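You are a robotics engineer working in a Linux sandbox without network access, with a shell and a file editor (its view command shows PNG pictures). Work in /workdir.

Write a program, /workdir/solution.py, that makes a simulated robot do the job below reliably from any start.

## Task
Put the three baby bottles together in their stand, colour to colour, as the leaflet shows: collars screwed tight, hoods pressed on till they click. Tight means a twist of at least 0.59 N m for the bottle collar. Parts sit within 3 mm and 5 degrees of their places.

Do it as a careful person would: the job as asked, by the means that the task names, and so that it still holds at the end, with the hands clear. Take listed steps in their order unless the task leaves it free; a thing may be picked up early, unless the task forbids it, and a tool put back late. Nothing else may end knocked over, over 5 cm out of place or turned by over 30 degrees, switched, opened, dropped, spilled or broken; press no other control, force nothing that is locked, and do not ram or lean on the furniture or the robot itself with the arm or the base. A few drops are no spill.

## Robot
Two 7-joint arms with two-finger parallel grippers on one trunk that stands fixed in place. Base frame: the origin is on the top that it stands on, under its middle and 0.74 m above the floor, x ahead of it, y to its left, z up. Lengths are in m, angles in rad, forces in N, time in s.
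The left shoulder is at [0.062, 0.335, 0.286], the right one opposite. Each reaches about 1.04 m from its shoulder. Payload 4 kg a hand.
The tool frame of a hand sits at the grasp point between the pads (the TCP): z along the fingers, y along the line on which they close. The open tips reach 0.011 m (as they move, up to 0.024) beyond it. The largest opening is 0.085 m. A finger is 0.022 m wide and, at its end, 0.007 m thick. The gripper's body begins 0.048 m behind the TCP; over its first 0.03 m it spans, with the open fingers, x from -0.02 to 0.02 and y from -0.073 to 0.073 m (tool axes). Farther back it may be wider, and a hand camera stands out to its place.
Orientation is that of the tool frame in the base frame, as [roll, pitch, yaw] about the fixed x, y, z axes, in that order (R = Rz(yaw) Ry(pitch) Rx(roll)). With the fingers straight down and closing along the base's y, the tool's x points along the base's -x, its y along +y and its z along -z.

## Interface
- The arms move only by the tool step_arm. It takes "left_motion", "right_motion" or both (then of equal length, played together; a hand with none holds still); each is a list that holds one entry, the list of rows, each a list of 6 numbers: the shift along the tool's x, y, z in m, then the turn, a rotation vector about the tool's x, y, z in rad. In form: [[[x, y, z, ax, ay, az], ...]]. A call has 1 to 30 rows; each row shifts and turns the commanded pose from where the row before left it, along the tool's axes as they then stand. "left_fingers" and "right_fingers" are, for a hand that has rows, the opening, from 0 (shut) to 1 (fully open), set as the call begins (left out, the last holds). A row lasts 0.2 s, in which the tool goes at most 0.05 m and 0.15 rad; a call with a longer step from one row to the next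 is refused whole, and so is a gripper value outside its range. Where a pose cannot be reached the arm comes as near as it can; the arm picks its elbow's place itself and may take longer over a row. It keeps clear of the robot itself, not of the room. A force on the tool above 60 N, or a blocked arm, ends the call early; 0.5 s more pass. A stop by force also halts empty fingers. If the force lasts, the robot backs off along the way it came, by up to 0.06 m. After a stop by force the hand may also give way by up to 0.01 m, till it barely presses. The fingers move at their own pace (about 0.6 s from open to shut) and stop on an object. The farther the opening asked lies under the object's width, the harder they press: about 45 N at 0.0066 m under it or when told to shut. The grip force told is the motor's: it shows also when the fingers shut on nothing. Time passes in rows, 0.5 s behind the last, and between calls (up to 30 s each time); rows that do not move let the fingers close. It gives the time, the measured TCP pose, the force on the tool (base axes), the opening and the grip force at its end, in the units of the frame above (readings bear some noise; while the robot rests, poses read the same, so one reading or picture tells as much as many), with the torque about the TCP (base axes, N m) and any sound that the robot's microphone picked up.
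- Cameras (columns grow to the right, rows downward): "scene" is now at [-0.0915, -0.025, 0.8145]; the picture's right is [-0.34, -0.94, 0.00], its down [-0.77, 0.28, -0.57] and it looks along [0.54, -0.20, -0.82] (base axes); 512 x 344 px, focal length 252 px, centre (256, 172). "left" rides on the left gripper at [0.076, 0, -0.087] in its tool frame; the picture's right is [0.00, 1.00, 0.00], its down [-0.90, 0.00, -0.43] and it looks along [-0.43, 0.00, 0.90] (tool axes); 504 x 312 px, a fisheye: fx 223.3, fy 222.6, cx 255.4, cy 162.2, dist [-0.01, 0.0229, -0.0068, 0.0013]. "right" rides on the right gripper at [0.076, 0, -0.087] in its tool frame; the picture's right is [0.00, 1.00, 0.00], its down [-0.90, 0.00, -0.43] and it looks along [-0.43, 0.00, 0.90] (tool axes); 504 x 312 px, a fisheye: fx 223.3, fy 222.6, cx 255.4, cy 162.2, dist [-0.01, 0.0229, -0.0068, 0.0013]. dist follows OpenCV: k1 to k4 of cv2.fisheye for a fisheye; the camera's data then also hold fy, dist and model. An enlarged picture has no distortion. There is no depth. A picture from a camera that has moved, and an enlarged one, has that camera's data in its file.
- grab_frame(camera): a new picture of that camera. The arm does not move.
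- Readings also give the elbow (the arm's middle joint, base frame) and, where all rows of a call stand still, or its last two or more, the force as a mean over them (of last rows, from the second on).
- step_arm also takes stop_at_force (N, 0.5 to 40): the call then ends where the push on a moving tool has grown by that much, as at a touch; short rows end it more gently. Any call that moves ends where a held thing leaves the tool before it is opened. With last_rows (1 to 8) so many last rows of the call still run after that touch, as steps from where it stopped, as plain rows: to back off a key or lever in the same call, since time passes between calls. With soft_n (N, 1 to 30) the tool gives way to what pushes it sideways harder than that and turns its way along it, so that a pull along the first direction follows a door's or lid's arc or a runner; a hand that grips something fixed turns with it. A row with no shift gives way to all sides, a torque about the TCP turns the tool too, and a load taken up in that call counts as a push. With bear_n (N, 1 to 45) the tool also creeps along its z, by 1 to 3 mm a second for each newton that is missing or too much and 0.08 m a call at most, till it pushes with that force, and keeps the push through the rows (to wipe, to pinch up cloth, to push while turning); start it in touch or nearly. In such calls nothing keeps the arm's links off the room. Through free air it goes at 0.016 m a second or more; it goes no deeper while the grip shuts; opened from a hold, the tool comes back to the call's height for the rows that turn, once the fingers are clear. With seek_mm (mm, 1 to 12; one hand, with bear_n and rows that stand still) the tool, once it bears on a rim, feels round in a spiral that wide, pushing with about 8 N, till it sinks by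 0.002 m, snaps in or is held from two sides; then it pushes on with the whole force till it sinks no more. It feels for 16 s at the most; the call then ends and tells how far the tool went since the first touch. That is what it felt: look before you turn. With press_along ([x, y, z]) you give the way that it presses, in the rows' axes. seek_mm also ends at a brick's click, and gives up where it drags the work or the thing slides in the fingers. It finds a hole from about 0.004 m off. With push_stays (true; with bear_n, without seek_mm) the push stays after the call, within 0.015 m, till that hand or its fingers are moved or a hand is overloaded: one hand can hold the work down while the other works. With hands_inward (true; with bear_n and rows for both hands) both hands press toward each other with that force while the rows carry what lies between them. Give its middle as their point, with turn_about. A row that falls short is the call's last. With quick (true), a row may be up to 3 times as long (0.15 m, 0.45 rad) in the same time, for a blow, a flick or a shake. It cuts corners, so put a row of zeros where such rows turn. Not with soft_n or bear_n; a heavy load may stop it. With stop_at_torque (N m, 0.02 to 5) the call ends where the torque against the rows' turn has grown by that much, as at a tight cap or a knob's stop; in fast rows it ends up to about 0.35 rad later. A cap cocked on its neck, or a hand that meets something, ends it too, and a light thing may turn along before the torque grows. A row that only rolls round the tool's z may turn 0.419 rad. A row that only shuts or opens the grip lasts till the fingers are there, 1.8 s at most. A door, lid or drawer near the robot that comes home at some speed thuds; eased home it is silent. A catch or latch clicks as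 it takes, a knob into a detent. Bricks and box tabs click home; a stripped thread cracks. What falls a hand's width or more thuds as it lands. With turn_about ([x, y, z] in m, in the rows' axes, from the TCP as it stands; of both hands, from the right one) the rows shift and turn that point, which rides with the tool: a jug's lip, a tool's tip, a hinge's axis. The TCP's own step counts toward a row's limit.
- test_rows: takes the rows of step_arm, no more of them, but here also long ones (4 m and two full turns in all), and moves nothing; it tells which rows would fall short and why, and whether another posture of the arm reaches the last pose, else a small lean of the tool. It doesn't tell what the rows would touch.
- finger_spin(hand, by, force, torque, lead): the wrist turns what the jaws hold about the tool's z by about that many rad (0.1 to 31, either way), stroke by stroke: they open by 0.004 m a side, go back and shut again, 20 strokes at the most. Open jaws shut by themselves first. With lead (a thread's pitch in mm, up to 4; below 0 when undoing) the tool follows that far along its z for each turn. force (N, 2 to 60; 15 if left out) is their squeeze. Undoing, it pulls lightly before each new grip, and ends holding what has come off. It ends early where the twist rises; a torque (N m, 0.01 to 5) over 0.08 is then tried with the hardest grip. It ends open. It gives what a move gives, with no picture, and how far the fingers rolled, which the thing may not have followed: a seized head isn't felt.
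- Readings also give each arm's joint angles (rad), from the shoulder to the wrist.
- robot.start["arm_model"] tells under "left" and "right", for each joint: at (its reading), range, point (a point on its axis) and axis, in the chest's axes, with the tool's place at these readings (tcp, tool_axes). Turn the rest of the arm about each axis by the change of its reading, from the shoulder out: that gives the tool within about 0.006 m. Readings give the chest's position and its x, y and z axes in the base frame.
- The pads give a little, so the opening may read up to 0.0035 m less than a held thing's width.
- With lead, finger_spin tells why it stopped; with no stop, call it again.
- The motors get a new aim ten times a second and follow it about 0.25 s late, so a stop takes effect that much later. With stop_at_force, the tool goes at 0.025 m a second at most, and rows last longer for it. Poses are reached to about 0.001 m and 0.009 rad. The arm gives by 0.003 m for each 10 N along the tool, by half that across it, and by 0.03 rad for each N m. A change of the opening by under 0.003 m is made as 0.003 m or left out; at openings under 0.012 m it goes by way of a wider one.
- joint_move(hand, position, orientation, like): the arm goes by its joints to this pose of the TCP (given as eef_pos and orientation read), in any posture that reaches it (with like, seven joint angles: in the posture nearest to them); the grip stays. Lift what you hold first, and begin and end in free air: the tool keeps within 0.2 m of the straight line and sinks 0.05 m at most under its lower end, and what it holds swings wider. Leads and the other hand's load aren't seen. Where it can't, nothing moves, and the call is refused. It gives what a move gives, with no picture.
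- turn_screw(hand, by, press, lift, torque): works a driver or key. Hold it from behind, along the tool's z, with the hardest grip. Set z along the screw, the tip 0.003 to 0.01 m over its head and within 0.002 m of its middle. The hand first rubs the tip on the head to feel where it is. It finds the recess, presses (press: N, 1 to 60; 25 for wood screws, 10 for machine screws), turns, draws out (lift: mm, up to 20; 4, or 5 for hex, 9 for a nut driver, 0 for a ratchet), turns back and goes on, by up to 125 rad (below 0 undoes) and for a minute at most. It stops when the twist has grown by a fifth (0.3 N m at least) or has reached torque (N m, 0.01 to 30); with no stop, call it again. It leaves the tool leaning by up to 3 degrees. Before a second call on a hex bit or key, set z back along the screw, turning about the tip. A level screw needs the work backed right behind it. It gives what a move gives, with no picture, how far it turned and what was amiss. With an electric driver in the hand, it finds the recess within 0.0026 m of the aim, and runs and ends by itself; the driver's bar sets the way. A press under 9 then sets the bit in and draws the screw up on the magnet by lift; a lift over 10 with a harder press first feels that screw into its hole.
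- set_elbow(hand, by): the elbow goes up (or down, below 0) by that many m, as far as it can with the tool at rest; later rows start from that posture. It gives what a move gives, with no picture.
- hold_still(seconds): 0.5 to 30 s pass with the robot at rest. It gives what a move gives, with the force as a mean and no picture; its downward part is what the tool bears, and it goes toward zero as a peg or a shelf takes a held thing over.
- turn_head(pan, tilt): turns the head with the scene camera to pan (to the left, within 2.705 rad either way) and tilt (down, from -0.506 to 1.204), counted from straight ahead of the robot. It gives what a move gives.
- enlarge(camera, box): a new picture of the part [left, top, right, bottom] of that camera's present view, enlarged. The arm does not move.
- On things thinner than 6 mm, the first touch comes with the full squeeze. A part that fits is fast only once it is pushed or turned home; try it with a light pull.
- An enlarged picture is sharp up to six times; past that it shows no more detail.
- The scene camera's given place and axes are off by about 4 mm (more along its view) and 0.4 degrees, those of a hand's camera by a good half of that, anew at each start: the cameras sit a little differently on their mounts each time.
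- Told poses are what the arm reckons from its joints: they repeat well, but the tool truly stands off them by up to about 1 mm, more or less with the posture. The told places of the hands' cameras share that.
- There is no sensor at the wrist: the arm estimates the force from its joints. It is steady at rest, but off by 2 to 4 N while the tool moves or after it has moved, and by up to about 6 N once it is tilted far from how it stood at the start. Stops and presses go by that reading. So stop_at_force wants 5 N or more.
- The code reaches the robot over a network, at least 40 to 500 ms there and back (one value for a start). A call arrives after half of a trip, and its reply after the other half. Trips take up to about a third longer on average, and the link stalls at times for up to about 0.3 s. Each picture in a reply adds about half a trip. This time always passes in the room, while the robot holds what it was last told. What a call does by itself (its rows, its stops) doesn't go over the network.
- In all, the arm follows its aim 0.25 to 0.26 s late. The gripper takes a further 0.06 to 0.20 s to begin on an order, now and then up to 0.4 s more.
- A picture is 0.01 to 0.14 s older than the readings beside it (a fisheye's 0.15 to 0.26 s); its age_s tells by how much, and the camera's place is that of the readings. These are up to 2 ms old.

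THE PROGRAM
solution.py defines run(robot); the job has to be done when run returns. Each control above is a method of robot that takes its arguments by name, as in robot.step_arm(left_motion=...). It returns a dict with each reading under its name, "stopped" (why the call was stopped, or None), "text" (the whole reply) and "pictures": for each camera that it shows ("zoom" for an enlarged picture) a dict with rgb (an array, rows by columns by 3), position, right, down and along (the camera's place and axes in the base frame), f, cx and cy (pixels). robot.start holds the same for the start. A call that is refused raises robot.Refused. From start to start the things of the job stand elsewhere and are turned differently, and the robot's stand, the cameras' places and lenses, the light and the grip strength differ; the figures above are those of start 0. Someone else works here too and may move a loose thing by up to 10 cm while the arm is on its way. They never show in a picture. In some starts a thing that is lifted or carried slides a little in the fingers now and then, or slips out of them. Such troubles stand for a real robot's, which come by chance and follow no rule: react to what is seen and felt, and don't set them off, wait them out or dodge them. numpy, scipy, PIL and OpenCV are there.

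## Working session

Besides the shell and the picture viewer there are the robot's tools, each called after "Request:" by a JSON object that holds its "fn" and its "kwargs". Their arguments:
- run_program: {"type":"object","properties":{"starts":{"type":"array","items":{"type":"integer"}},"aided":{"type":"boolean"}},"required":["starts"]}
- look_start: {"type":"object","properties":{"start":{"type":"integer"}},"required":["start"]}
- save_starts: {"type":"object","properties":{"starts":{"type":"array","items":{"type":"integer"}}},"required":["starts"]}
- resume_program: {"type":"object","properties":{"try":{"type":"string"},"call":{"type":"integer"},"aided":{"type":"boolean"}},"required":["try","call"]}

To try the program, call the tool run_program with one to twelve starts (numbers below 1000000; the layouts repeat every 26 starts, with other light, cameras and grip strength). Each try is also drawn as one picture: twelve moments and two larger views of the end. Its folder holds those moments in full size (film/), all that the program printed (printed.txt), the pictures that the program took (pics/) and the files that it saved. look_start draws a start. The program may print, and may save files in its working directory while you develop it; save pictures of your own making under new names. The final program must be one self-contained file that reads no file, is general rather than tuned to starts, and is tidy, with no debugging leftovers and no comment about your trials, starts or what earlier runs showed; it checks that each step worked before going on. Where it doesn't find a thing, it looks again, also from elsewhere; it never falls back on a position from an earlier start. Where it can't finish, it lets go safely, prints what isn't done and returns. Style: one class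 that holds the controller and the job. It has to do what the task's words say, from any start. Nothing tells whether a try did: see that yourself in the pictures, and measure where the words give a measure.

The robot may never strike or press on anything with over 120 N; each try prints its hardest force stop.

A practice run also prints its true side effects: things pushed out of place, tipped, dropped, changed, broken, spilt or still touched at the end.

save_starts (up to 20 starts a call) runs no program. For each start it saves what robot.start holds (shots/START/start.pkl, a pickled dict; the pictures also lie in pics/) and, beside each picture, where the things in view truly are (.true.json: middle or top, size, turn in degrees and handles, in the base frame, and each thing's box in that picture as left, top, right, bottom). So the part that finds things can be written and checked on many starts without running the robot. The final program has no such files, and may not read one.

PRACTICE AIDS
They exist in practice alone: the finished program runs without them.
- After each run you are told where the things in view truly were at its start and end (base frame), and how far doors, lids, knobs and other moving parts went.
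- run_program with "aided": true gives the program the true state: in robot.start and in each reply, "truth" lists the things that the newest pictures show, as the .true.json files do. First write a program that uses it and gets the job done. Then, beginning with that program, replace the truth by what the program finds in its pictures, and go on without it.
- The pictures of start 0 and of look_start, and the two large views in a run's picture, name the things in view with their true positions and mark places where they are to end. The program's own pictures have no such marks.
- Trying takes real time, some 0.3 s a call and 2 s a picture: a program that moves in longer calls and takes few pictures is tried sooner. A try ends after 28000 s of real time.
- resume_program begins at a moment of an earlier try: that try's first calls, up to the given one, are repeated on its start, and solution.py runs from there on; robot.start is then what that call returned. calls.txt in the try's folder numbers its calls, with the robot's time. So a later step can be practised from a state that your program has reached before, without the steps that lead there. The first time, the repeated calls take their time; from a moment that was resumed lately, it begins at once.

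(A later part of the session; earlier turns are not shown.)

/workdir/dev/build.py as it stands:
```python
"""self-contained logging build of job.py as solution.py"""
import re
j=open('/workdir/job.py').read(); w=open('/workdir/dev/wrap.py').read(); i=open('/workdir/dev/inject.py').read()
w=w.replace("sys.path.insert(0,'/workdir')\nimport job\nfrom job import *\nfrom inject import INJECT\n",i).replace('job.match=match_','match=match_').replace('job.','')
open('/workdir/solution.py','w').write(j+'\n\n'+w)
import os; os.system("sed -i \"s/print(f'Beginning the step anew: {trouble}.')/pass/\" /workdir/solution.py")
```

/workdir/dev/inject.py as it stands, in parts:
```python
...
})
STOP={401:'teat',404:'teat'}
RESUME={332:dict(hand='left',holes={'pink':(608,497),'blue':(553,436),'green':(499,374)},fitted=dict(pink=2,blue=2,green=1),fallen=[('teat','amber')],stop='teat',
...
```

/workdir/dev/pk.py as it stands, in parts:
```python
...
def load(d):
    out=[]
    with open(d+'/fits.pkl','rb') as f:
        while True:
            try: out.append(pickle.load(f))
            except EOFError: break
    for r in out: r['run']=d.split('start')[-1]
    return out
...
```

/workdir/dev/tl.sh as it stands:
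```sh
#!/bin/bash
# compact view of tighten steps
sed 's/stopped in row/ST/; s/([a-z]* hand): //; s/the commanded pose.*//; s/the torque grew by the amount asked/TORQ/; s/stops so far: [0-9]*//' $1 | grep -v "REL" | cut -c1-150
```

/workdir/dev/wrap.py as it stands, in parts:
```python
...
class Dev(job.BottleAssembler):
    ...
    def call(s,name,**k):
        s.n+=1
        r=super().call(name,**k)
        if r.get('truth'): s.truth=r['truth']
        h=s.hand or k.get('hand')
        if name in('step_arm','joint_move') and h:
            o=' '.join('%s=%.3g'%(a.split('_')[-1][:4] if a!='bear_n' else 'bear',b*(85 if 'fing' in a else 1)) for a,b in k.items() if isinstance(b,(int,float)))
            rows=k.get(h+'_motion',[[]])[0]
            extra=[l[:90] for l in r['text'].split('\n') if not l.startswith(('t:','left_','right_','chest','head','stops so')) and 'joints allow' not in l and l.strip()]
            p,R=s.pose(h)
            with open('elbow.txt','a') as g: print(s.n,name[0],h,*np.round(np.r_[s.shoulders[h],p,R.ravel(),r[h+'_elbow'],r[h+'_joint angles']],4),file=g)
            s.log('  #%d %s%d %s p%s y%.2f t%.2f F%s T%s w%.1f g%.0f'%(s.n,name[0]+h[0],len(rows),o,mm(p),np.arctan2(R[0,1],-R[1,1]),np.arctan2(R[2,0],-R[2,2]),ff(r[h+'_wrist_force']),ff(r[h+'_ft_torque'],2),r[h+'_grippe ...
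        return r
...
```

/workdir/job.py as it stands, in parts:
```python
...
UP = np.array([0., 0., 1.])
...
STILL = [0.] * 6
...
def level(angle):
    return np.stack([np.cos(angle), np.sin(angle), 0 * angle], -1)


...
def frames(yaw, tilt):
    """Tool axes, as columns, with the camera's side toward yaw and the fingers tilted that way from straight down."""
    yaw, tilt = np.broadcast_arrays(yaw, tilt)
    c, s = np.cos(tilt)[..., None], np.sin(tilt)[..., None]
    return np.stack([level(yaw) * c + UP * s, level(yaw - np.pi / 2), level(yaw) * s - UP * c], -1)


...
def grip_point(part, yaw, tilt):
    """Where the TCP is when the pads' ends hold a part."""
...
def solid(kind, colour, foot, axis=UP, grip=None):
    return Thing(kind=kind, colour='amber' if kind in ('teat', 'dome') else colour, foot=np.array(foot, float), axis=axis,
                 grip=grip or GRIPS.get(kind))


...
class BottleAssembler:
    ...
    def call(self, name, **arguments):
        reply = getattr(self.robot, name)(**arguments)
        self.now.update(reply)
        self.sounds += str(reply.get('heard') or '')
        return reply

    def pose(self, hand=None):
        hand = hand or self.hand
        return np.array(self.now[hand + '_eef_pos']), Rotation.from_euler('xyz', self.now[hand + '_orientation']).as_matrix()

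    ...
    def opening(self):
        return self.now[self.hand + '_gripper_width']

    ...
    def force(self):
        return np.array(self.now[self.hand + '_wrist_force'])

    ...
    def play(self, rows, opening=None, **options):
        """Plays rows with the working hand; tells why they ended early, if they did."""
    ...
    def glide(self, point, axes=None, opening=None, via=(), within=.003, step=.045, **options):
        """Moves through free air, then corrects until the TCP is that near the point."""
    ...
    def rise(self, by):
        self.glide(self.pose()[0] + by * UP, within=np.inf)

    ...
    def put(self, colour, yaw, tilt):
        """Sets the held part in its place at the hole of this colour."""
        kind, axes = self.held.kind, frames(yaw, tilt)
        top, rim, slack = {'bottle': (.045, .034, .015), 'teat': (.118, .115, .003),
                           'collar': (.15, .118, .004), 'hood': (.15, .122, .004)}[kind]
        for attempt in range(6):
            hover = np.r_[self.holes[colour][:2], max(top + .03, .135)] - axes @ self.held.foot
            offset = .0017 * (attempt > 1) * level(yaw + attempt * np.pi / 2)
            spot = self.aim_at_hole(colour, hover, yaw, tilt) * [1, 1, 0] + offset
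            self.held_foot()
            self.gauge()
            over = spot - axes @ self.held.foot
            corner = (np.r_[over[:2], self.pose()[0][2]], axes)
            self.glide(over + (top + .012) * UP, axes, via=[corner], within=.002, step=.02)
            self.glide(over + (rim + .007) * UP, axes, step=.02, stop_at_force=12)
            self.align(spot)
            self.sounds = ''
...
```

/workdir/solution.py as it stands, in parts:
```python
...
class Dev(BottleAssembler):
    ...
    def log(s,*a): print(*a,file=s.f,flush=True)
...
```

```bash
cd /workdir && dev/tl.sh runs/040_start542/log.txt | awk '$1=="#108"{f=1} $1=="#262"{f=0} f' | sed 's/ the force on the tool changed.*//' | grep "==\|fing=40\|forc=7\|FIT.*bottle\|#11[0-3] " | grep -v "survey\|go_ready" | cut -c1-125 | awk '!/ST 2$/ || ++k%3==1'
# how the first descent of each bottle went, against the grip's tilt, over all recent runs
python - <<'E'
import glob,re,collections
T=collections.defaultdict(list)
for f in sorted(glob.glob('/workdir/runs/0[34]*/log.txt')):
    L=open(f).read().split('\n')
    for i,l in enumerate(L):
        if l.startswith('== put bottle'):
            j=next((k for k in range(i+1,len(L)) if L[k].startswith(('== review','== recover','== put'))),len(L))
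            n=sum('forc=7' in x for x in L[i:j])
            if n: T[round(float(l.split()[-1]),2)].append(n)
for t in sorted(T): print(t,dict(collections.Counter(T[t])))
E
```

```text
  #110 sr3 forc=12 p(865.5 -90.3 73.5) y0.29 t0.56 F(0 -1 2) T(0.06 0.17 0.28) w68.4 g0
  #111 sr2 fing=40 p(865.5 -90.1 73.6) y0.28 t0.56 F(0 -1 3) T(0.04 0.16 0.27) w49.2 g31
  #112 sr4  p(866.3 -90.1 158.4) y0.28 t0.56 F(0 -2 1) T(0.05 0.11 0.30) w49.2 g31
== put bottle pink -0.23 0.56
  #113 sr16  p(380.7 -153.8 210.1) y-0.23 t0.56 F(1 -2 2) T(0.31 0.22 0.25) w48.8 g38
  #118 sr5 forc=7 p(482.0 -113.9 110.7) y-0.23 t0.56 F(1 -2 4) T(0.39 0.28 0.31) w48.8 g38 ST 2
  #136 sr5 forc=7 p(482.2 -115.2 110.3) y-0.23 t0.56 F(2 -2 2) T(0.27 0.18 0.38) w48.8 g38 ST 2
== recover RuntimeError('the bottle does not go in')
== set_down
  #152 sr7 forc=7 p(866.4 -90.9 77.8) y0.28 t0.56 F(1 -2 4) T(0.11 0.27 0.27) w48.8 g38 ST 7
== search True leaflet [ 0.5466  0.0501 -0.1376] holes {'pink': '(490 -116)', 'blue': '(571 -113)', 'green': '(653 -111)'}
== confirm p bottle(869 -102) 0.28 0.56
  FIT22@171 loc p bottle(866 -90) s0.96 v1.00  e0.66
  #175 sr2 fing=40 p(858.6 -92.4 73.2) y0.28 t0.56 F(2 -1 3) T(0.16 0.36 0.30) w48.8 g32
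== put bottle pink -0.23 0.56
  #187 sr5 forc=7 p(481.9 -115.1 110.5) y-0.23 t0.56 F(2 -2 2) T(0.19 0.33 0.31) w48.8 g32 ST 2
  #205 sr5 forc=7 p(482.2 -116.0 110.4) y-0.23 t0.56 F(2 -1 3) T(0.22 0.45 0.28) w48.8 g32 ST 2
== recover RuntimeError('the bottle does not go in')
== set_down
  #223 sr7 forc=7 p(860.8 -90.8 79.2) y0.29 t0.57 F(0 -1 4) T(-0.01 0.31 0.36) w48.8 g32 ST 7
== search True leaflet [ 0.5466  0.0501 -0.1376] holes {'pink': '(489 -117)', 'blue': '(571 -113)', 'green': '(653 -111)'}
== confirm p bottle(861 -103) 0.0 0.56
  FIT29@242 loc p bottle(858 -91) s0.96 v1.00  e0.67
  #245 sr2 fing=40 p(850.4 -90.7 74.0) y0.01 t0.56 F(2 -2 4) T(0.18 0.40 0.44) w49.6 g36
== put bottle pink -0.23 0.56
  #251 sr5 forc=7 p(481.6 -114.7 79.9) y-0.23 t0.56 F(3 -1 8) T(0.19 0.47 0.28) w49.2 g34
== review pink -0.23 0.56
  FIT31@255 loc p bottle(489 -117) s0.90 v1.00  e0.62
== confirm a teat(306 -140) 0.67 0.0
-0.52 {1: 7}
-0.35 {1: 3}
-0.17 {1: 9}
0.0 {1: 103}
0.14 {1: 18}
0.28 {1: 19}
0.42 {1: 8}
0.56 {1: 11, 6: 2}
0.7 {1: 2}
```

```bash
cd /workdir && cat > solution.py <<'E'
import numpy as np
from scipy.spatial.transform import Rotation
def run(robot):
    now=dict(robot.start)
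    def show(tag):
        r=robot.grab_frame(camera='right'); now.update(r)
        p=np.array(now['right_eef_pos'])
        for t in r['truth']:
            if t['name']=='baby bottle' and np.linalg.norm(np.array(t['centre'][:2])-p[:2])<.05:
                print(tag,'tcp',p.round(4),np.round(now['right_orientation'],3),'d',((np.array(t['centre'])-p)*1e3).round(1),{k:t[k] for k in ('tilt','yaw','foot_top_z')},'w',now['right_gripper_width'])
    def move(d,n,**k):
        R=Rotation.from_euler('xyz',now['right_orientation']).as_matrix()
        now.update(robot.step_arm(right_motion=[[[*(np.array(d)@R/n).tolist(),0,0,0]]*n+[[0.]*6]*2],**k))
    show('open')
    move([0,0,0],1,right_fingers=.04/.085); show('shut')
    move([0,0,.085],2); show('lifted')
    move([-.2,-.03,.05],6); show('carried')
E
```

```text
(no output)
```

Request:
{"fn": "resume_program", "kwargs": {"try": "040_start542", "call": 110, "aided": true}}

```text
start 542: the program ran to its end; ended at 236 s after 7 calls; force stops 0; side effects: fb bottle pink is still touched; picture: runs/041_start542/film.png
truly, at the start (base frame, m): bottle stand middle [0.571, -0.113, 0.017], turned 2.0 degrees; baby bottle middle [0.874, -0.088, 0.055], turned 38.0 degrees; bottle teat middle [0.307, -0.133, 0.021], turned 154.0 degrees; baby bottle middle [0.763, -0.334, 0.055], turned 97.0 degrees; bottle teat middle [0.665, -0.28, 0.021], turned -55.0 degrees; baby bottle middle [0.748, -0.106, 0.055], turned 124.0 degrees; bottle teat middle [0.578, -0.247, 0.021], turned 102.0 degrees; bottle collar middle [0.369, -0.23, 0.009], turned -114.0 degrees; bottle hood middle [0.175, -0.174, 0.022], turned -69.0 degrees; bottle collar middle [0.222, -0.061, 0.009], turned 97.0 degrees; bottle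 hood middle [0.488, -0.323, 0.022], turned -8.0 degrees; bottle collar middle [0.553, -0.021, 0.009], turned 54.0 degrees; bottle hood middle [0.25, 0.055, 0.022], turned 78.0 degrees; bottle leaflet middle [0.564, 0.152, 0.133], turned -7.0 degrees
truly, at the end (base frame, m): bottle stand middle [0.571, -0.113, 0.017], turned 2.0 degrees; baby bottle middle [0.673, -0.118, 0.188], turned 41.0 degrees; bottle teat middle [0.307, -0.133, 0.021], turned 154.0 degrees; baby bottle middle [0.572, -0.113, 0.061], turned 98.0 degrees; bottle teat middle [0.665, -0.28, 0.021], turned -55.0 degrees; baby bottle middle [0.653, -0.111, 0.061], turned 127.0 degrees; bottle teat middle [0.578, -0.247, 0.021], turned 102.0 degrees; bottle collar middle [0.369, -0.23, 0.009], turned -114.0 degrees; bottle hood middle [0.175, -0.174, 0.022], turned -69.0 degrees; bottle collar middle [0.222, -0.061, 0.009], turned 97.0 degrees; bottle hood middle [0.488, -0.323, 0.022], turned -8.0 degrees; bottle collar middle [0.553, -0.021, 0.009], turned 54.0 degrees; bottle hood middle [0.25, 0.055, 0.022], turned 78.0 degrees; bottle leaflet middle [0.564, 0.152, 0.133], turned -7.0 degrees
open tcp [ 0.8653 -0.0904  0.0733] [ 3.141 -0.562  0.284] d [  8.7   2.4 -18.3] {'tilt': 0, 'yaw': 38.0, 'foot_top_z': [0.0, 0.109]} w 0.0684
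shut tcp [ 0.8653 -0.0903  0.0733] [-3.14  -0.562  0.276] d [  8.7   2.3 -18.3] {'tilt': 0, 'yaw': 38.0, 'foot_top_z': [0.0, 0.109]} w 0.0492
lifted tcp [ 0.8663 -0.0901  0.1589] [-3.142 -0.562  0.276] d [  8.7   2.1 -18.9] {'tilt': 0, 'yaw': 38.0, 'foot_top_z': [0.085, 0.194]} w 0.0492
carried tcp [ 0.6659 -0.1203  0.2086] [ 3.14  -0.555  0.279] d [  7.1   2.3 -20.6] {'tilt': 1, 'yaw': 41.0, 'foot_top_z': [0.133, 0.243]} w 0.0488
carried tcp [ 0.6659 -0.1203  0.2086] [ 3.14  -0.555  0.279] d [ -12.9    9.3 -147.6] {'tilt': 0, 'yaw': 127.0, 'foot_top_z': [0.006, 0.115]} w 0.0488
```

```bash
cd /workdir && cat > solution.py <<'E'
import numpy as np
from scipy.spatial.transform import Rotation
def run(robot):
    now=dict(robot.start)
    def show(tag):
        r=robot.grab_frame(camera='right'); now.update(r)
        p=np.array(now['right_eef_pos']); R=Rotation.from_euler('xyz',now['right_orientation']).as_matrix()
        for t in r['truth']:
            if t['name']=='baby bottle' and np.linalg.norm(np.array(t['centre'])-p)<.05:
                print(tag,'tcp',p.round(4),np.round(now['right_orientation'],3),'tool d',((np.array(t['centre'])-p)@R*1e3).round(1),{k:t[k] for k in ('centre','tilt','yaw','foot_top_z')},'w',now['right_gripper_width'])
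    show('over')
    robot.enlarge(camera='right',box=[130,60,380,312])
E
python - <<'E'
import numpy as np
from scipy.spatial.transform import Rotation
R=Rotation.from_euler('xyz',[-3.14,-.562,.276]).as_matrix(); print('tool d at grip',(np.array([8.7,2.3,-18.3])@R).round(1),'carried',(np.array([7.1,2.3,-20.6])@R).round(1))
E
```

```text
tool d at grip [-2.1  0.2 20.3] carried [-4.7 -0.2 21.4]
```

Request:
{"fn": "resume_program", "kwargs": {"try": "040_start542", "call": 116, "aided": true}}

```text
start 542: the program ran to its end; ended at 244 s after 2 calls; force stops 0; side effects: fb bottle pink is still touched; picture: runs/042_start542/film.png
truly, at the start (base frame, m): bottle stand middle [0.571, -0.113, 0.017], turned 2.0 degrees; baby bottle middle [0.874, -0.088, 0.055], turned 38.0 degrees; bottle teat middle [0.307, -0.133, 0.021], turned 154.0 degrees; baby bottle middle [0.763, -0.334, 0.055], turned 97.0 degrees; bottle teat middle [0.665, -0.28, 0.021], turned -55.0 degrees; baby bottle middle [0.748, -0.106, 0.055], turned 124.0 degrees; bottle teat middle [0.578, -0.247, 0.021], turned 102.0 degrees; bottle collar middle [0.369, -0.23, 0.009], turned -114.0 degrees; bottle hood middle [0.175, -0.174, 0.022], turned -69.0 degrees; bottle collar middle [0.222, -0.061, 0.009], turned 97.0 degrees; bottle hood middle [0.488, -0.323, 0.022], turned -8.0 degrees; bottle collar middle [0.553, -0.021, 0.009], turned 54.0 degrees; bottle hood middle [0.25, 0.055, 0.022], turned 78.0 degrees; bottle leaflet middle [0.564, 0.152, 0.133], turned -7.0 degrees
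truly, at the end (base frame, m): bottle stand middle [0.571, -0.113, 0.017], turned 2.0 degrees; baby bottle middle [0.484, -0.115, 0.093], turned 13.0 degrees; bottle teat middle [0.307, -0.133, 0.021], turned 154.0 degrees; baby bottle middle [0.572, -0.113, 0.061], turned 98.0 degrees; bottle teat middle [0.665, -0.28, 0.021], turned -55.0 degrees; baby bottle middle [0.653, -0.111, 0.061], turned 127.0 degrees; bottle teat middle [0.578, -0.247, 0.021], turned 102.0 degrees; bottle collar middle [0.369, -0.23, 0.009], turned -114.0 degrees; bottle collar middle [0.222, -0.061, 0.009], turned 97.0 degrees; bottle hood middle [0.488, -0.323, 0.022], turned -8.0 degrees; bottle collar middle [0.553, -0.021, 0.009], turned 54.0 degrees; bottle hood middle [0.25, 0.055, 0.022], turned 78.0 degrees; bottle leaflet middle [0.564, 0.152, 0.133], turned -7.0 degrees
over tcp [ 0.4818 -0.1151  0.1146] [ 3.141 -0.564 -0.225] tool d [-9.8 -0.6 19.4] {'centre': [0.484, -0.115, 0.093], 'tilt': 4, 'yaw': 13.0, 'foot_top_z': [0.036, 0.149]} w 0.0488
```

```bash
cd /workdir && python - <<'E'
s=open('job.py').read()
def rep(a,b):
    global s
    assert s.count(a)==1,(s.count(a),a); s=s.replace(a,b)
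rep("""        for attempt in range(6):
            hover =""","""        # A bottle's foot may have swung along the pads; the small parts are tried a little to every side.
        offsets = ([swing * level(yaw) for swing in (0, .004, -.004, .008, -.008)] if kind == 'bottle' else
                   [0 * UP] * 2 + [.0017 * level(yaw + side * np.pi / 2) for side in (2, 3, 0, 1)])
        for offset in offsets:
            hover =""")
rep("""            offset = .0017 * (attempt > 1) * level(yaw + attempt * np.pi / 2)
""","")
open('job.py','w').write(s)
E
diff dev/job_v7.py job.py; cp job.py dev/job_v8.py; sed -i "s/^STOP={401:'teat',404:'teat'}/STOP={401:'teat',404:'teat',542:'bottle'}/" dev/inject.py; python dev/build.py && python -c "import solution"
```

```text
1295c1295,1298
<         for attempt in range(6):
---
>         # A bottle's foot may have swung along the pads; the small parts are tried a little to every side.
>         offsets = ([swing * level(yaw) for swing in (0, .004, -.004, .008, -.008)] if kind == 'bottle' else
>                    [0 * UP] * 2 + [.0017 * level(yaw + side * np.pi / 2) for side in (2, 3, 0, 1)])
>         for offset in offsets:
1297d1299
<             offset = .0017 * (attempt > 1) * level(yaw + attempt * np.pi / 2)
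```

Request:
{"fn": "run_program", "kwargs": {"starts": [542], "aided": true}}

```text
start 542: the program ran to its end; ended at 163 s after 81 calls; force stops 0; side effects: none; picture: runs/043_start542/film.png
truly, at the start (base frame, m): bottle stand middle [0.571, -0.113, 0.017], turned 2.0 degrees; baby bottle middle [0.874, -0.088, 0.055], turned 38.0 degrees; bottle teat middle [0.307, -0.133, 0.021], turned 154.0 degrees; baby bottle middle [0.763, -0.334, 0.055], turned 97.0 degrees; bottle teat middle [0.665, -0.28, 0.021], turned -55.0 degrees; baby bottle middle [0.748, -0.106, 0.055], turned 124.0 degrees; bottle teat middle [0.578, -0.247, 0.021], turned 102.0 degrees; bottle collar middle [0.369, -0.23, 0.009], turned -114.0 degrees; bottle hood middle [0.175, -0.174, 0.022], turned -69.0 degrees; bottle collar middle [0.222, -0.061, 0.009], turned 97.0 degrees; bottle hood middle [0.488, -0.323, 0.022], turned -8.0 degrees; bottle collar middle [0.553, -0.021, 0.009], turned 54.0 degrees; bottle hood middle [0.25, 0.055, 0.022], turned 78.0 degrees; bottle leaflet middle [0.564, 0.152, 0.133], turned -7.0 degrees
truly, at the end (base frame, m): bottle stand middle [0.571, -0.113, 0.017], turned 2.0 degrees; baby bottle middle [0.489, -0.116, 0.061], turned 9.0 degrees; bottle teat middle [0.307, -0.133, 0.021], turned 154.0 degrees; baby bottle middle [0.572, -0.113, 0.061], turned 121.0 degrees; bottle teat middle [0.665, -0.28, 0.021], turned -55.0 degrees; baby bottle middle [0.653, -0.111, 0.061], turned 127.0 degrees; bottle teat middle [0.578, -0.247, 0.021], turned 102.0 degrees; bottle collar middle [0.369, -0.23, 0.009], turned -114.0 degrees; bottle hood middle [0.175, -0.174, 0.022], turned -69.0 degrees; bottle collar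 middle [0.222, -0.061, 0.009], turned 97.0 degrees; bottle hood middle [0.488, -0.323, 0.022], turned -8.0 degrees; bottle collar middle [0.553, -0.021, 0.009], turned 54.0 degrees; bottle hood middle [0.25, 0.055, 0.022], turned 78.0 degrees
All three bottles are put together.
real 120s []
```

```bash
cd /workdir && dev/tl.sh runs/043_start542/log.txt | awk '/confirm p bottle/{f=1} f' | sed 's/ the force on the tool changed.*//' | grep -v "jr0\|jl0" | cut -c1-170 | head -32
```

```text
== confirm p bottle(876 -100) 0.28 0.56
  #63 sr7 fing=68 p(753.8 -134.9 163.4) y0.28 t0.56 F(1 -1 2) T(0.13 0.21 0.26) w68.0 g0
  FIT12@64 loc p bottle(874 -88) s0.96 v1.00 err(-0.4 0.3) dz0.0 tilt0 e0.69
  #65 sr6 fing=68 p(866.2 -89.7 138.3) y0.28 t0.56 F(2 -0 1) T(-0.08 0.19 0.15) w68.0 g0
  #66 sr4 forc=12 p(865.4 -89.9 73.7) y0.28 t0.56 F(1 -1 2) T(0.03 0.32 0.39) w68.0 g0
  #67 sr2 fing=40 p(865.3 -89.9 73.7) y0.28 t0.56 F(1 -1 2) T(0.02 0.33 0.41) w49.2 g33
  #68 sr4  p(865.1 -89.7 159.2) y0.28 t0.56 F(2 -1 1) T(0.29 0.26 0.24) w49.2 g32
== put bottle pink -0.23 0.56
  #69 sr15  p(380.1 -151.8 207.4) y-0.22 t0.56 F(2 -0 1) T(0.09 0.31 0.12) w49.2 g33
  FIT13@70 loc p ring(489 -117) s0.91 v1.00 err(0.3 -0.6) dz34.0 tilt0 e1.00
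  TRUE stand(571 -113) y2 t0 z0.0;
  #71 sr12  p(480.5 -114.8 130.8) y-0.23 t0.56 F(1 -1 2) T(0.10 0.32 0.28) w49.2 g33
  #72 sr3 forc=12 p(481.2 -115.2 114.9) y-0.23 t0.56 F(2 -1 2) T(0.23 0.31 0.29) w49.2 g32
  #73 sr3  p(480.3 -114.8 114.8) y-0.23 t0.56 F(2 -1 2) T(0.32 0.40 0.38) w49.2 g32
  #74 sr5 forc=7 p(480.3 -114.2 79.7) y-0.23 t0.56 F(1 -2 3) T(0.30 0.28 0.38) w49.2 g32 ST 5
  #75 sr1 fing=62 p(480.3 -114.2 79.6) y-0.23 t0.56 F(1 -2 2) T(0.28 0.28 0.39) w62.4 g0
  #76 sr4  p(479.5 -114.3 154.9) y-0.23 t0.56 F(2 -2 2) T(0.31 0.53 0.22) w62.4 g0
== review pink -0.23 0.56
  #77 sr6  p(405.7 -35.8 155.1) y-0.23 t0.56 F(2 -2 2) T(0.30 0.26 0.23) w62.4 g0
  FIT14@78 loc p bottle(488 -116) s0.90 v1.00 err(-0.7 -0.1) dz0.0 tilt0 e0.60
  TRUE stand(571 -113) y2 t0 z0.0; bottle(489 -116) y9 t0 z0.006;
  #79 sr4  p(405.6 -36.0 229.8) y-0.23 t0.56 F(2 -2 2) T(0.28 0.37 0.29) w62.4 g0
== go_ready
  #80 sr13  p(378.1 -376.5 466.5) y-0.14 t0.00 F(-0 0 2) T(0.00 0.03 0.07) w62.4 g0
```

Request:
{"fn": "save_starts", "kwargs": {"starts": [542]}}

```text
shots/542: start.pkl, pics/000_scene.true.json, pics/000_right.true.json, pics/000_left.true.json
```

```bash
cd /workdir && grep "mount" runs/040_start542/log.txt | head -2; cat > solution.py <<'E'
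import sys,pickle; sys.path.insert(0,'/workdir')
from job import *
import job
class T(job.BottleAssembler):
    def lower(s,by):
        r=super().lower(by); print('lowered',(s.pose()[0]*1e3).round(1),s.force().round(0)); return r
def run(robot):
    s=T(Thing(Refused=robot.Refused,start=pickle.load(open('/workdir/shots/542/start.pkl','rb')))); s.robot=robot; s.now.update(robot.start)
    s.unparked=[]; s.hand='right'; s.holes={c:np.array([*h,34])/1e3 for c,h in dict(pink=(490,-116),blue=(571,-113),green=(653,-111)).items()}
    s.fitted.update(blue=['bottle'],green=['bottle']); s.centres={c:s.holes[c] for c in ('blue','green')}; s.places=[np.array([.87,-.09,0])]
    m=[l for l in open('/workdir/runs/040_start542/log.txt') if 'mount' in l][0]; s.mount_errors['right']=np.array(m[m.index('(')+1:m.index(')')].split(),float)/1e3
    R=frames(.28,.56); s.held=solid('bottle','pink',(np.array([.874,-.088,0])-[.8655,-.0901,.0736])@R,UP@R); s.held.foot[1]=0; s.held.seen_at=None
    s.put('pink',-.23,.56); print(s.fitted,s.unsure)
E
```

```text
  mount (-1.7 -0.7 0.6 -0.4 -0.7 2.4)
  #347 sr28 bear=24 torq=0.22 p(489.9 -116.1 123.7) y-0.62 t0.00 F(-1 -1 2) T(0.15 0.08 0.08) w46.7 g40 stopped in row 25 (right hand): the torque grew by the amount asked; the commanded pose is
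```

Request:
{"fn": "resume_program", "kwargs": {"try": "040_start542", "call": 113}}

```text
start 542: the program crashed; ended at 277 s after 24 calls; force stops 0; side effects: fb bottle pink is still touched; picture: runs/045_start542/film.png
truly, at the start (base frame, m): bottle stand middle [0.571, -0.113, 0.017], turned 2.0 degrees; baby bottle middle [0.874, -0.088, 0.055], turned 38.0 degrees; bottle teat middle [0.307, -0.133, 0.021], turned 154.0 degrees; baby bottle middle [0.763, -0.334, 0.055], turned 97.0 degrees; bottle teat middle [0.665, -0.28, 0.021], turned -55.0 degrees; baby bottle middle [0.748, -0.106, 0.055], turned 124.0 degrees; bottle teat middle [0.578, -0.247, 0.021], turned 102.0 degrees; bottle collar middle [0.369, -0.23, 0.009], turned -114.0 degrees; bottle hood middle [0.175, -0.174, 0.022], turned -69.0 degrees; bottle collar middle [0.222, -0.061, 0.009], turned 97.0 degrees; bottle hood middle [0.488, -0.323, 0.022], turned -8.0 degrees; bottle collar middle [0.553, -0.021, 0.009], turned 54.0 degrees; bottle hood middle [0.25, 0.055, 0.022], turned 78.0 degrees; bottle leaflet middle [0.564, 0.152, 0.133], turned -7.0 degrees
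truly, at the end (base frame, m): bottle stand middle [0.569, -0.114, 0.017], turned 2.0 degrees; baby bottle middle [0.477, -0.115, 0.088], turned 13.0 degrees; bottle teat middle [0.307, -0.133, 0.021], turned 154.0 degrees; baby bottle middle [0.57, -0.114, 0.061], turned 99.0 degrees; bottle teat middle [0.665, -0.28, 0.021], turned -55.0 degrees; baby bottle middle [0.651, -0.111, 0.061], turned 128.0 degrees; bottle teat middle [0.578, -0.247, 0.021], turned 102.0 degrees; bottle collar middle [0.369, -0.23, 0.009], turned -114.0 degrees; bottle collar middle [0.222, -0.061, 0.009], turned 97.0 degrees; bottle hood middle [0.488, -0.323, 0.022], turned -8.0 degrees; bottle collar middle [0.553, -0.021, 0.009], turned 54.0 degrees; bottle hood middle [0.25, 0.055, 0.022], turned 78.0 degrees; bottle leaflet middle [0.564, 0.152, 0.133], turned -7.0 degrees
lowered [ 481.  -114.5  104. ] [ 4. -1.  2.]
lowered [ 485.  -117.2  102.6] [ 2. -1.  2.]
Traceback (most recent call last):
  File "solution.py", line 13, in run
    s.put('pink',-.23,.56); print(s.fitted,s.unsure)
    ~~~~~^^^^^^^^^^^^^^^^^
  File "/workdir/job.py", line 1306, in put
    self.glide(over + (rim + .007) * UP, axes, step=.02, stop_at_force=12)
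    ~~~~~~~~~~^^^^^^^^^^^^^^^^^^^^^^^^^^^^^^^^^^^^^^^^^^^^^^^^^^^^^^^^^^^^
  File "/workdir/job.py", line 805, in glide
    raise RuntimeError(f'a move was stopped: {stopped}')
RuntimeError: a move was stopped: stopped in row 1 (right hand): the force on the tool changed by as much as was asked; the commanded pose now lies on the row's line, as far along as the tool got
```

```bash
cd /workdir && cat > solution.py <<'E'
import sys,pickle; sys.path.insert(0,'/workdir')
from job import *
import job
class T(job.BottleAssembler):
    def show(s,tag):
        r=s.call('enlarge',camera='right',box=[130,60,380,312]); p,R=s.pose()
        for t in r['truth']:
            if t['name']=='baby bottle' and np.linalg.norm(np.array(t['centre'])-p)<.05:
                print(tag,'t%.0f'%r['t'] if 't' in r else '','tcp',(p*1e3).round(1),'tool d',((np.array(t['centre'])-p)@R*1e3).round(1),t['centre'],'tilt',t['tilt'],'yaw',t['yaw'],t['foot_top_z'],'w%.1f g%.0f'%(s.opening()*1e3,s.now['right_finger_force']))
    def lower(s,by):
        s.show('over'); r=super().lower(by); s.show('touched'); return r
def run(robot):
    s=T(Thing(Refused=robot.Refused,start=pickle.load(open('/workdir/shots/542/start.pkl','rb')))); s.robot=robot; s.now.update(robot.start)
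    s.unparked=[]; s.hand='right'; s.holes={c:np.array([*h,34])/1e3 for c,h in dict(pink=(490,-116),blue=(571,-113),green=(653,-111)).items()}
    s.fitted.update(blue=['bottle'],green=['bottle']); s.centres={c:s.holes[c] for c in ('blue','green')}; s.places=[np.array([.87,-.09,0])]
    s.mount_errors['right']=np.array([-1.7,-.7,.6,-.4,-.7,2.4])/1e3
    R=frames(.28,.56); s.held=solid('bottle','pink',(np.array([.874,-.088,0])-[.8655,-.0901,.0736])@R,UP@R); s.held.foot[1]=0; s.held.seen_at=None
    for i in range(3): s.show('hover'); s.call('hold_still',seconds=3)
    try: s.put('pink',-.23,.56)
    except RuntimeError as e: print(str(e)[:60]); s.show('end')
E
```

```text
(no output)
```

Request:
{"fn": "resume_program", "kwargs": {"try": "040_start542", "call": 113, "aided": true}}

```text
start 542: the program ran to its end; ended at 268 s after 17 calls; force stops 0; side effects: none; picture: runs/046_start542/film.png
truly, at the start (base frame, m): bottle stand middle [0.571, -0.113, 0.017], turned 2.0 degrees; baby bottle middle [0.874, -0.088, 0.055], turned 38.0 degrees; bottle teat middle [0.307, -0.133, 0.021], turned 154.0 degrees; baby bottle middle [0.763, -0.334, 0.055], turned 97.0 degrees; bottle teat middle [0.665, -0.28, 0.021], turned -55.0 degrees; baby bottle middle [0.748, -0.106, 0.055], turned 124.0 degrees; bottle teat middle [0.578, -0.247, 0.021], turned 102.0 degrees; bottle collar middle [0.369, -0.23, 0.009], turned -114.0 degrees; bottle hood middle [0.175, -0.174, 0.022], turned -69.0 degrees; bottle collar middle [0.222, -0.061, 0.009], turned 97.0 degrees; bottle hood middle [0.488, -0.323, 0.022], turned -8.0 degrees; bottle collar middle [0.553, -0.021, 0.009], turned 54.0 degrees; bottle hood middle [0.25, 0.055, 0.022],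 turned 78.0 degrees; bottle leaflet middle [0.564, 0.152, 0.133], turned -7.0 degrees
truly, at the end (base frame, m): bottle stand middle [0.571, -0.113, 0.017], turned 2.0 degrees; baby bottle middle [0.489, -0.117, 0.061], turned 9.0 degrees; bottle teat middle [0.307, -0.133, 0.021], turned 154.0 degrees; baby bottle middle [0.572, -0.113, 0.061], turned 98.0 degrees; bottle teat middle [0.665, -0.28, 0.021], turned -55.0 degrees; baby bottle middle [0.653, -0.111, 0.061], turned 127.0 degrees; bottle teat middle [0.578, -0.247, 0.021], turned 102.0 degrees; bottle collar middle [0.369, -0.23, 0.009], turned -114.0 degrees; bottle hood middle [0.175, -0.174, 0.022], turned -69.0 degrees; bottle collar middle [0.222, -0.061, 0.009], turned 97.0 degrees; bottle hood middle [0.488, -0.323, 0.022], turned -8.0 degrees; bottle collar middle [0.553, -0.021, 0.009], turned 54.0 degrees; bottle hood middle [0.25, 0.055, 0.022], turned 78.0 degrees; bottle leaflet middle [0.564, 0.152, 0.133], turned -7.0 degrees
hover  tcp [ 380.3 -153.5  209.9] tool d [-2.5 -0.5 20.7] [0.389, -0.155, 0.191] tilt 0 yaw 9.0 [0.136, 0.246] w49.2 g32
hover  tcp [ 380.3 -153.5  210. ] tool d [-2.5 -0.5 20.8] [0.389, -0.155, 0.191] tilt 0 yaw 9.0 [0.136, 0.246] w49.2 g32
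hover  tcp [ 380.3 -153.5  209.9] tool d [-2.5 -0.5 20.7] [0.389, -0.155, 0.191] tilt 0 yaw 9.0 [0.136, 0.246] w49.2 g39
over  tcp [ 480.8 -114.3  114.2] tool d [-3.1 -0.2 20.7] [0.489, -0.116, 0.095] tilt 0 yaw 9.0 [0.041, 0.15] w49.2 g40
touched  tcp [ 480.7 -114.6   79.6] tool d [-2.6  0.4 20.3] [0.489, -0.117, 0.061] tilt 0 yaw 9.0 [0.006, 0.115] w49.2 g39
```

```bash
cd /workdir && cp dev/job_v7.py job.py && cat > solution.py <<'E'
import sys,pickle; sys.path.insert(0,'/workdir')
from job import *
import job
def run(robot):
    s=job.BottleAssembler(Thing(Refused=robot.Refused,start=pickle.load(open('/workdir/shots/542/start.pkl','rb')))); s.robot=robot; s.now.update(robot.start)
    s.unparked=[]; s.hand='right'; s.places=[np.array([.87,-.09,0]),np.array([.3,-.2,0])]
    def true():
        r=s.call('enlarge',camera='right',box=[130,60,380,312]); p,R=s.pose()
        t=min((t for t in r['truth'] if t['name']=='baby bottle'),key=lambda t:np.linalg.norm(np.array(t['centre'])-p))
        return t,(np.array(t['centre'])-p)@R*1e3
    for k in range(12):
        fwd=.007*(k%2); t,_=true()
        if t['tilt']>3: print('tipped'); return
        b=solid('bottle','pink',[*t['centre'][:2],0]); p=grip_point(b,.28,.56)+fwd*level(.28); A=frames(.28,.56)
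        s.glide(p,A,.068,within=.001); s.play([STILL]*2,.04); _,d0=true(); out=[]
        try:
            s.rise(.085)
            for i in range(2):
                s.glide(np.array([.6,-.25,.24]),frames(.1,.56),within=.01); s.glide(np.array([.45,-.2,.21]),frames(-.23,.56),within=.01); t,d=true(); out.append('%s t%d'%((d-d0)[[0,2]].round(0),t['tilt']))
                s.glide(np.array([.84,-.12,.21]),A,via=[(np.array([.6,-.25,.24]),frames(.1,.56))],within=.01); t,d=true(); out.append('%s t%d'%((d-d0)[[0,2]].round(0),t['tilt']))
            s.glide(np.array([.845,-.09,.10]),A,within=.003); s.lower(.035)
        except RuntimeError as e: print(k,str(e)[:80],out); return
        print('fwd',fwd,*out,'w%.1f'%(s.opening()*1e3)); s.play([STILL]*2,.068)
E
```

```text
(no output)
```

Request:
{"fn": "resume_program", "kwargs": {"try": "040_start542", "call": 110, "aided": true}}

```text
start 542: the program ran to its end; ended at 271 s after 27 calls; force stops 0; side effects: none; picture: runs/047_start542/film.png
truly, at the start (base frame, m): bottle stand middle [0.571, -0.113, 0.017], turned 2.0 degrees; baby bottle middle [0.874, -0.088, 0.055], turned 38.0 degrees; bottle teat middle [0.307, -0.133, 0.021], turned 154.0 degrees; baby bottle middle [0.763, -0.334, 0.055], turned 97.0 degrees; bottle teat middle [0.665, -0.28, 0.021], turned -55.0 degrees; baby bottle middle [0.748, -0.106, 0.055], turned 124.0 degrees; bottle teat middle [0.578, -0.247, 0.021], turned 102.0 degrees; bottle collar middle [0.369, -0.23, 0.009], turned -114.0 degrees; bottle hood middle [0.175, -0.174, 0.022], turned -69.0 degrees; bottle collar middle [0.222, -0.061, 0.009], turned 97.0 degrees; bottle hood middle [0.488, -0.323, 0.022], turned -8.0 degrees; bottle collar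 middle [0.553, -0.021, 0.009], turned 54.0 degrees; bottle hood middle [0.25, 0.055, 0.022], turned 78.0 degrees; bottle leaflet middle [0.564, 0.152, 0.133], turned -7.0 degrees
truly, at the end (base frame, m): bottle stand middle [0.571, -0.113, 0.017], turned 2.0 degrees; baby bottle middle [0.895, -0.169, 0.026], turned 77.0 degrees; bottle teat middle [0.307, -0.133, 0.021], turned 154.0 degrees; baby bottle middle [0.572, -0.113, 0.061], turned 98.0 degrees; bottle teat middle [0.665, -0.28, 0.021], turned -55.0 degrees; baby bottle middle [0.653, -0.111, 0.061], turned 127.0 degrees; bottle teat middle [0.578, -0.247, 0.021], turned 102.0 degrees; bottle collar middle [0.369, -0.23, 0.009], turned -114.0 degrees; bottle hood middle [0.175, -0.174, 0.022], turned -69.0 degrees; bottle collar middle [0.222, -0.061, 0.009], turned 97.0 degrees; bottle hood middle [0.488, -0.323, 0.022], turned -8.0 degrees; bottle collar middle [0.553, -0.021, 0.009], turned 54.0 degrees; bottle hood middle [0.25, 0.055, 0.022], turned 78.0 degrees; mirror pane middle [1.138, 0.01, 0.093], turned 90.0 degrees; slotted block middle [1.14, 0.01, 0.015], turned 90.0 degrees; bottle leaflet middle [0.564, 0.152, 0.133], turned -7.0 degrees
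fwd 0.0 [-8. 11.] t0 [-8. 11.] t0 [-8. 12.] t0 [-8. 12.] t0 w48.8
1 a move was stopped: stopped in row 12 (right hand): the held thing left the tool ['[1. 0.] t0']
```

```bash
cd /workdir && cmp job.py dev/job_v7.py && cp job.py solution.py && python -c "import solution" && grep -n "open(\|pickle\|truth\|import \|print(" solution.py; grep -c "^class " solution.py; wc -l solution.py
```

```text
2:from collections import namedtuple
3:from itertools import combinations_with_replacement, product
4:from types import SimpleNamespace as Thing
6:import cv2
7:import numpy as np
8:from scipy.spatial import ConvexHull
9:from scipy.spatial.transform import Rotation
1525:                print(f'Beginning the step anew: {trouble}.')
1530:            print(f'The arms could not be parked: {trouble}.')
1531:        print('Not done: ' + '; '.join(self.undone()) + '.' if self.undone() else 'All three bottles are put together.')
1
1535 solution.py
```

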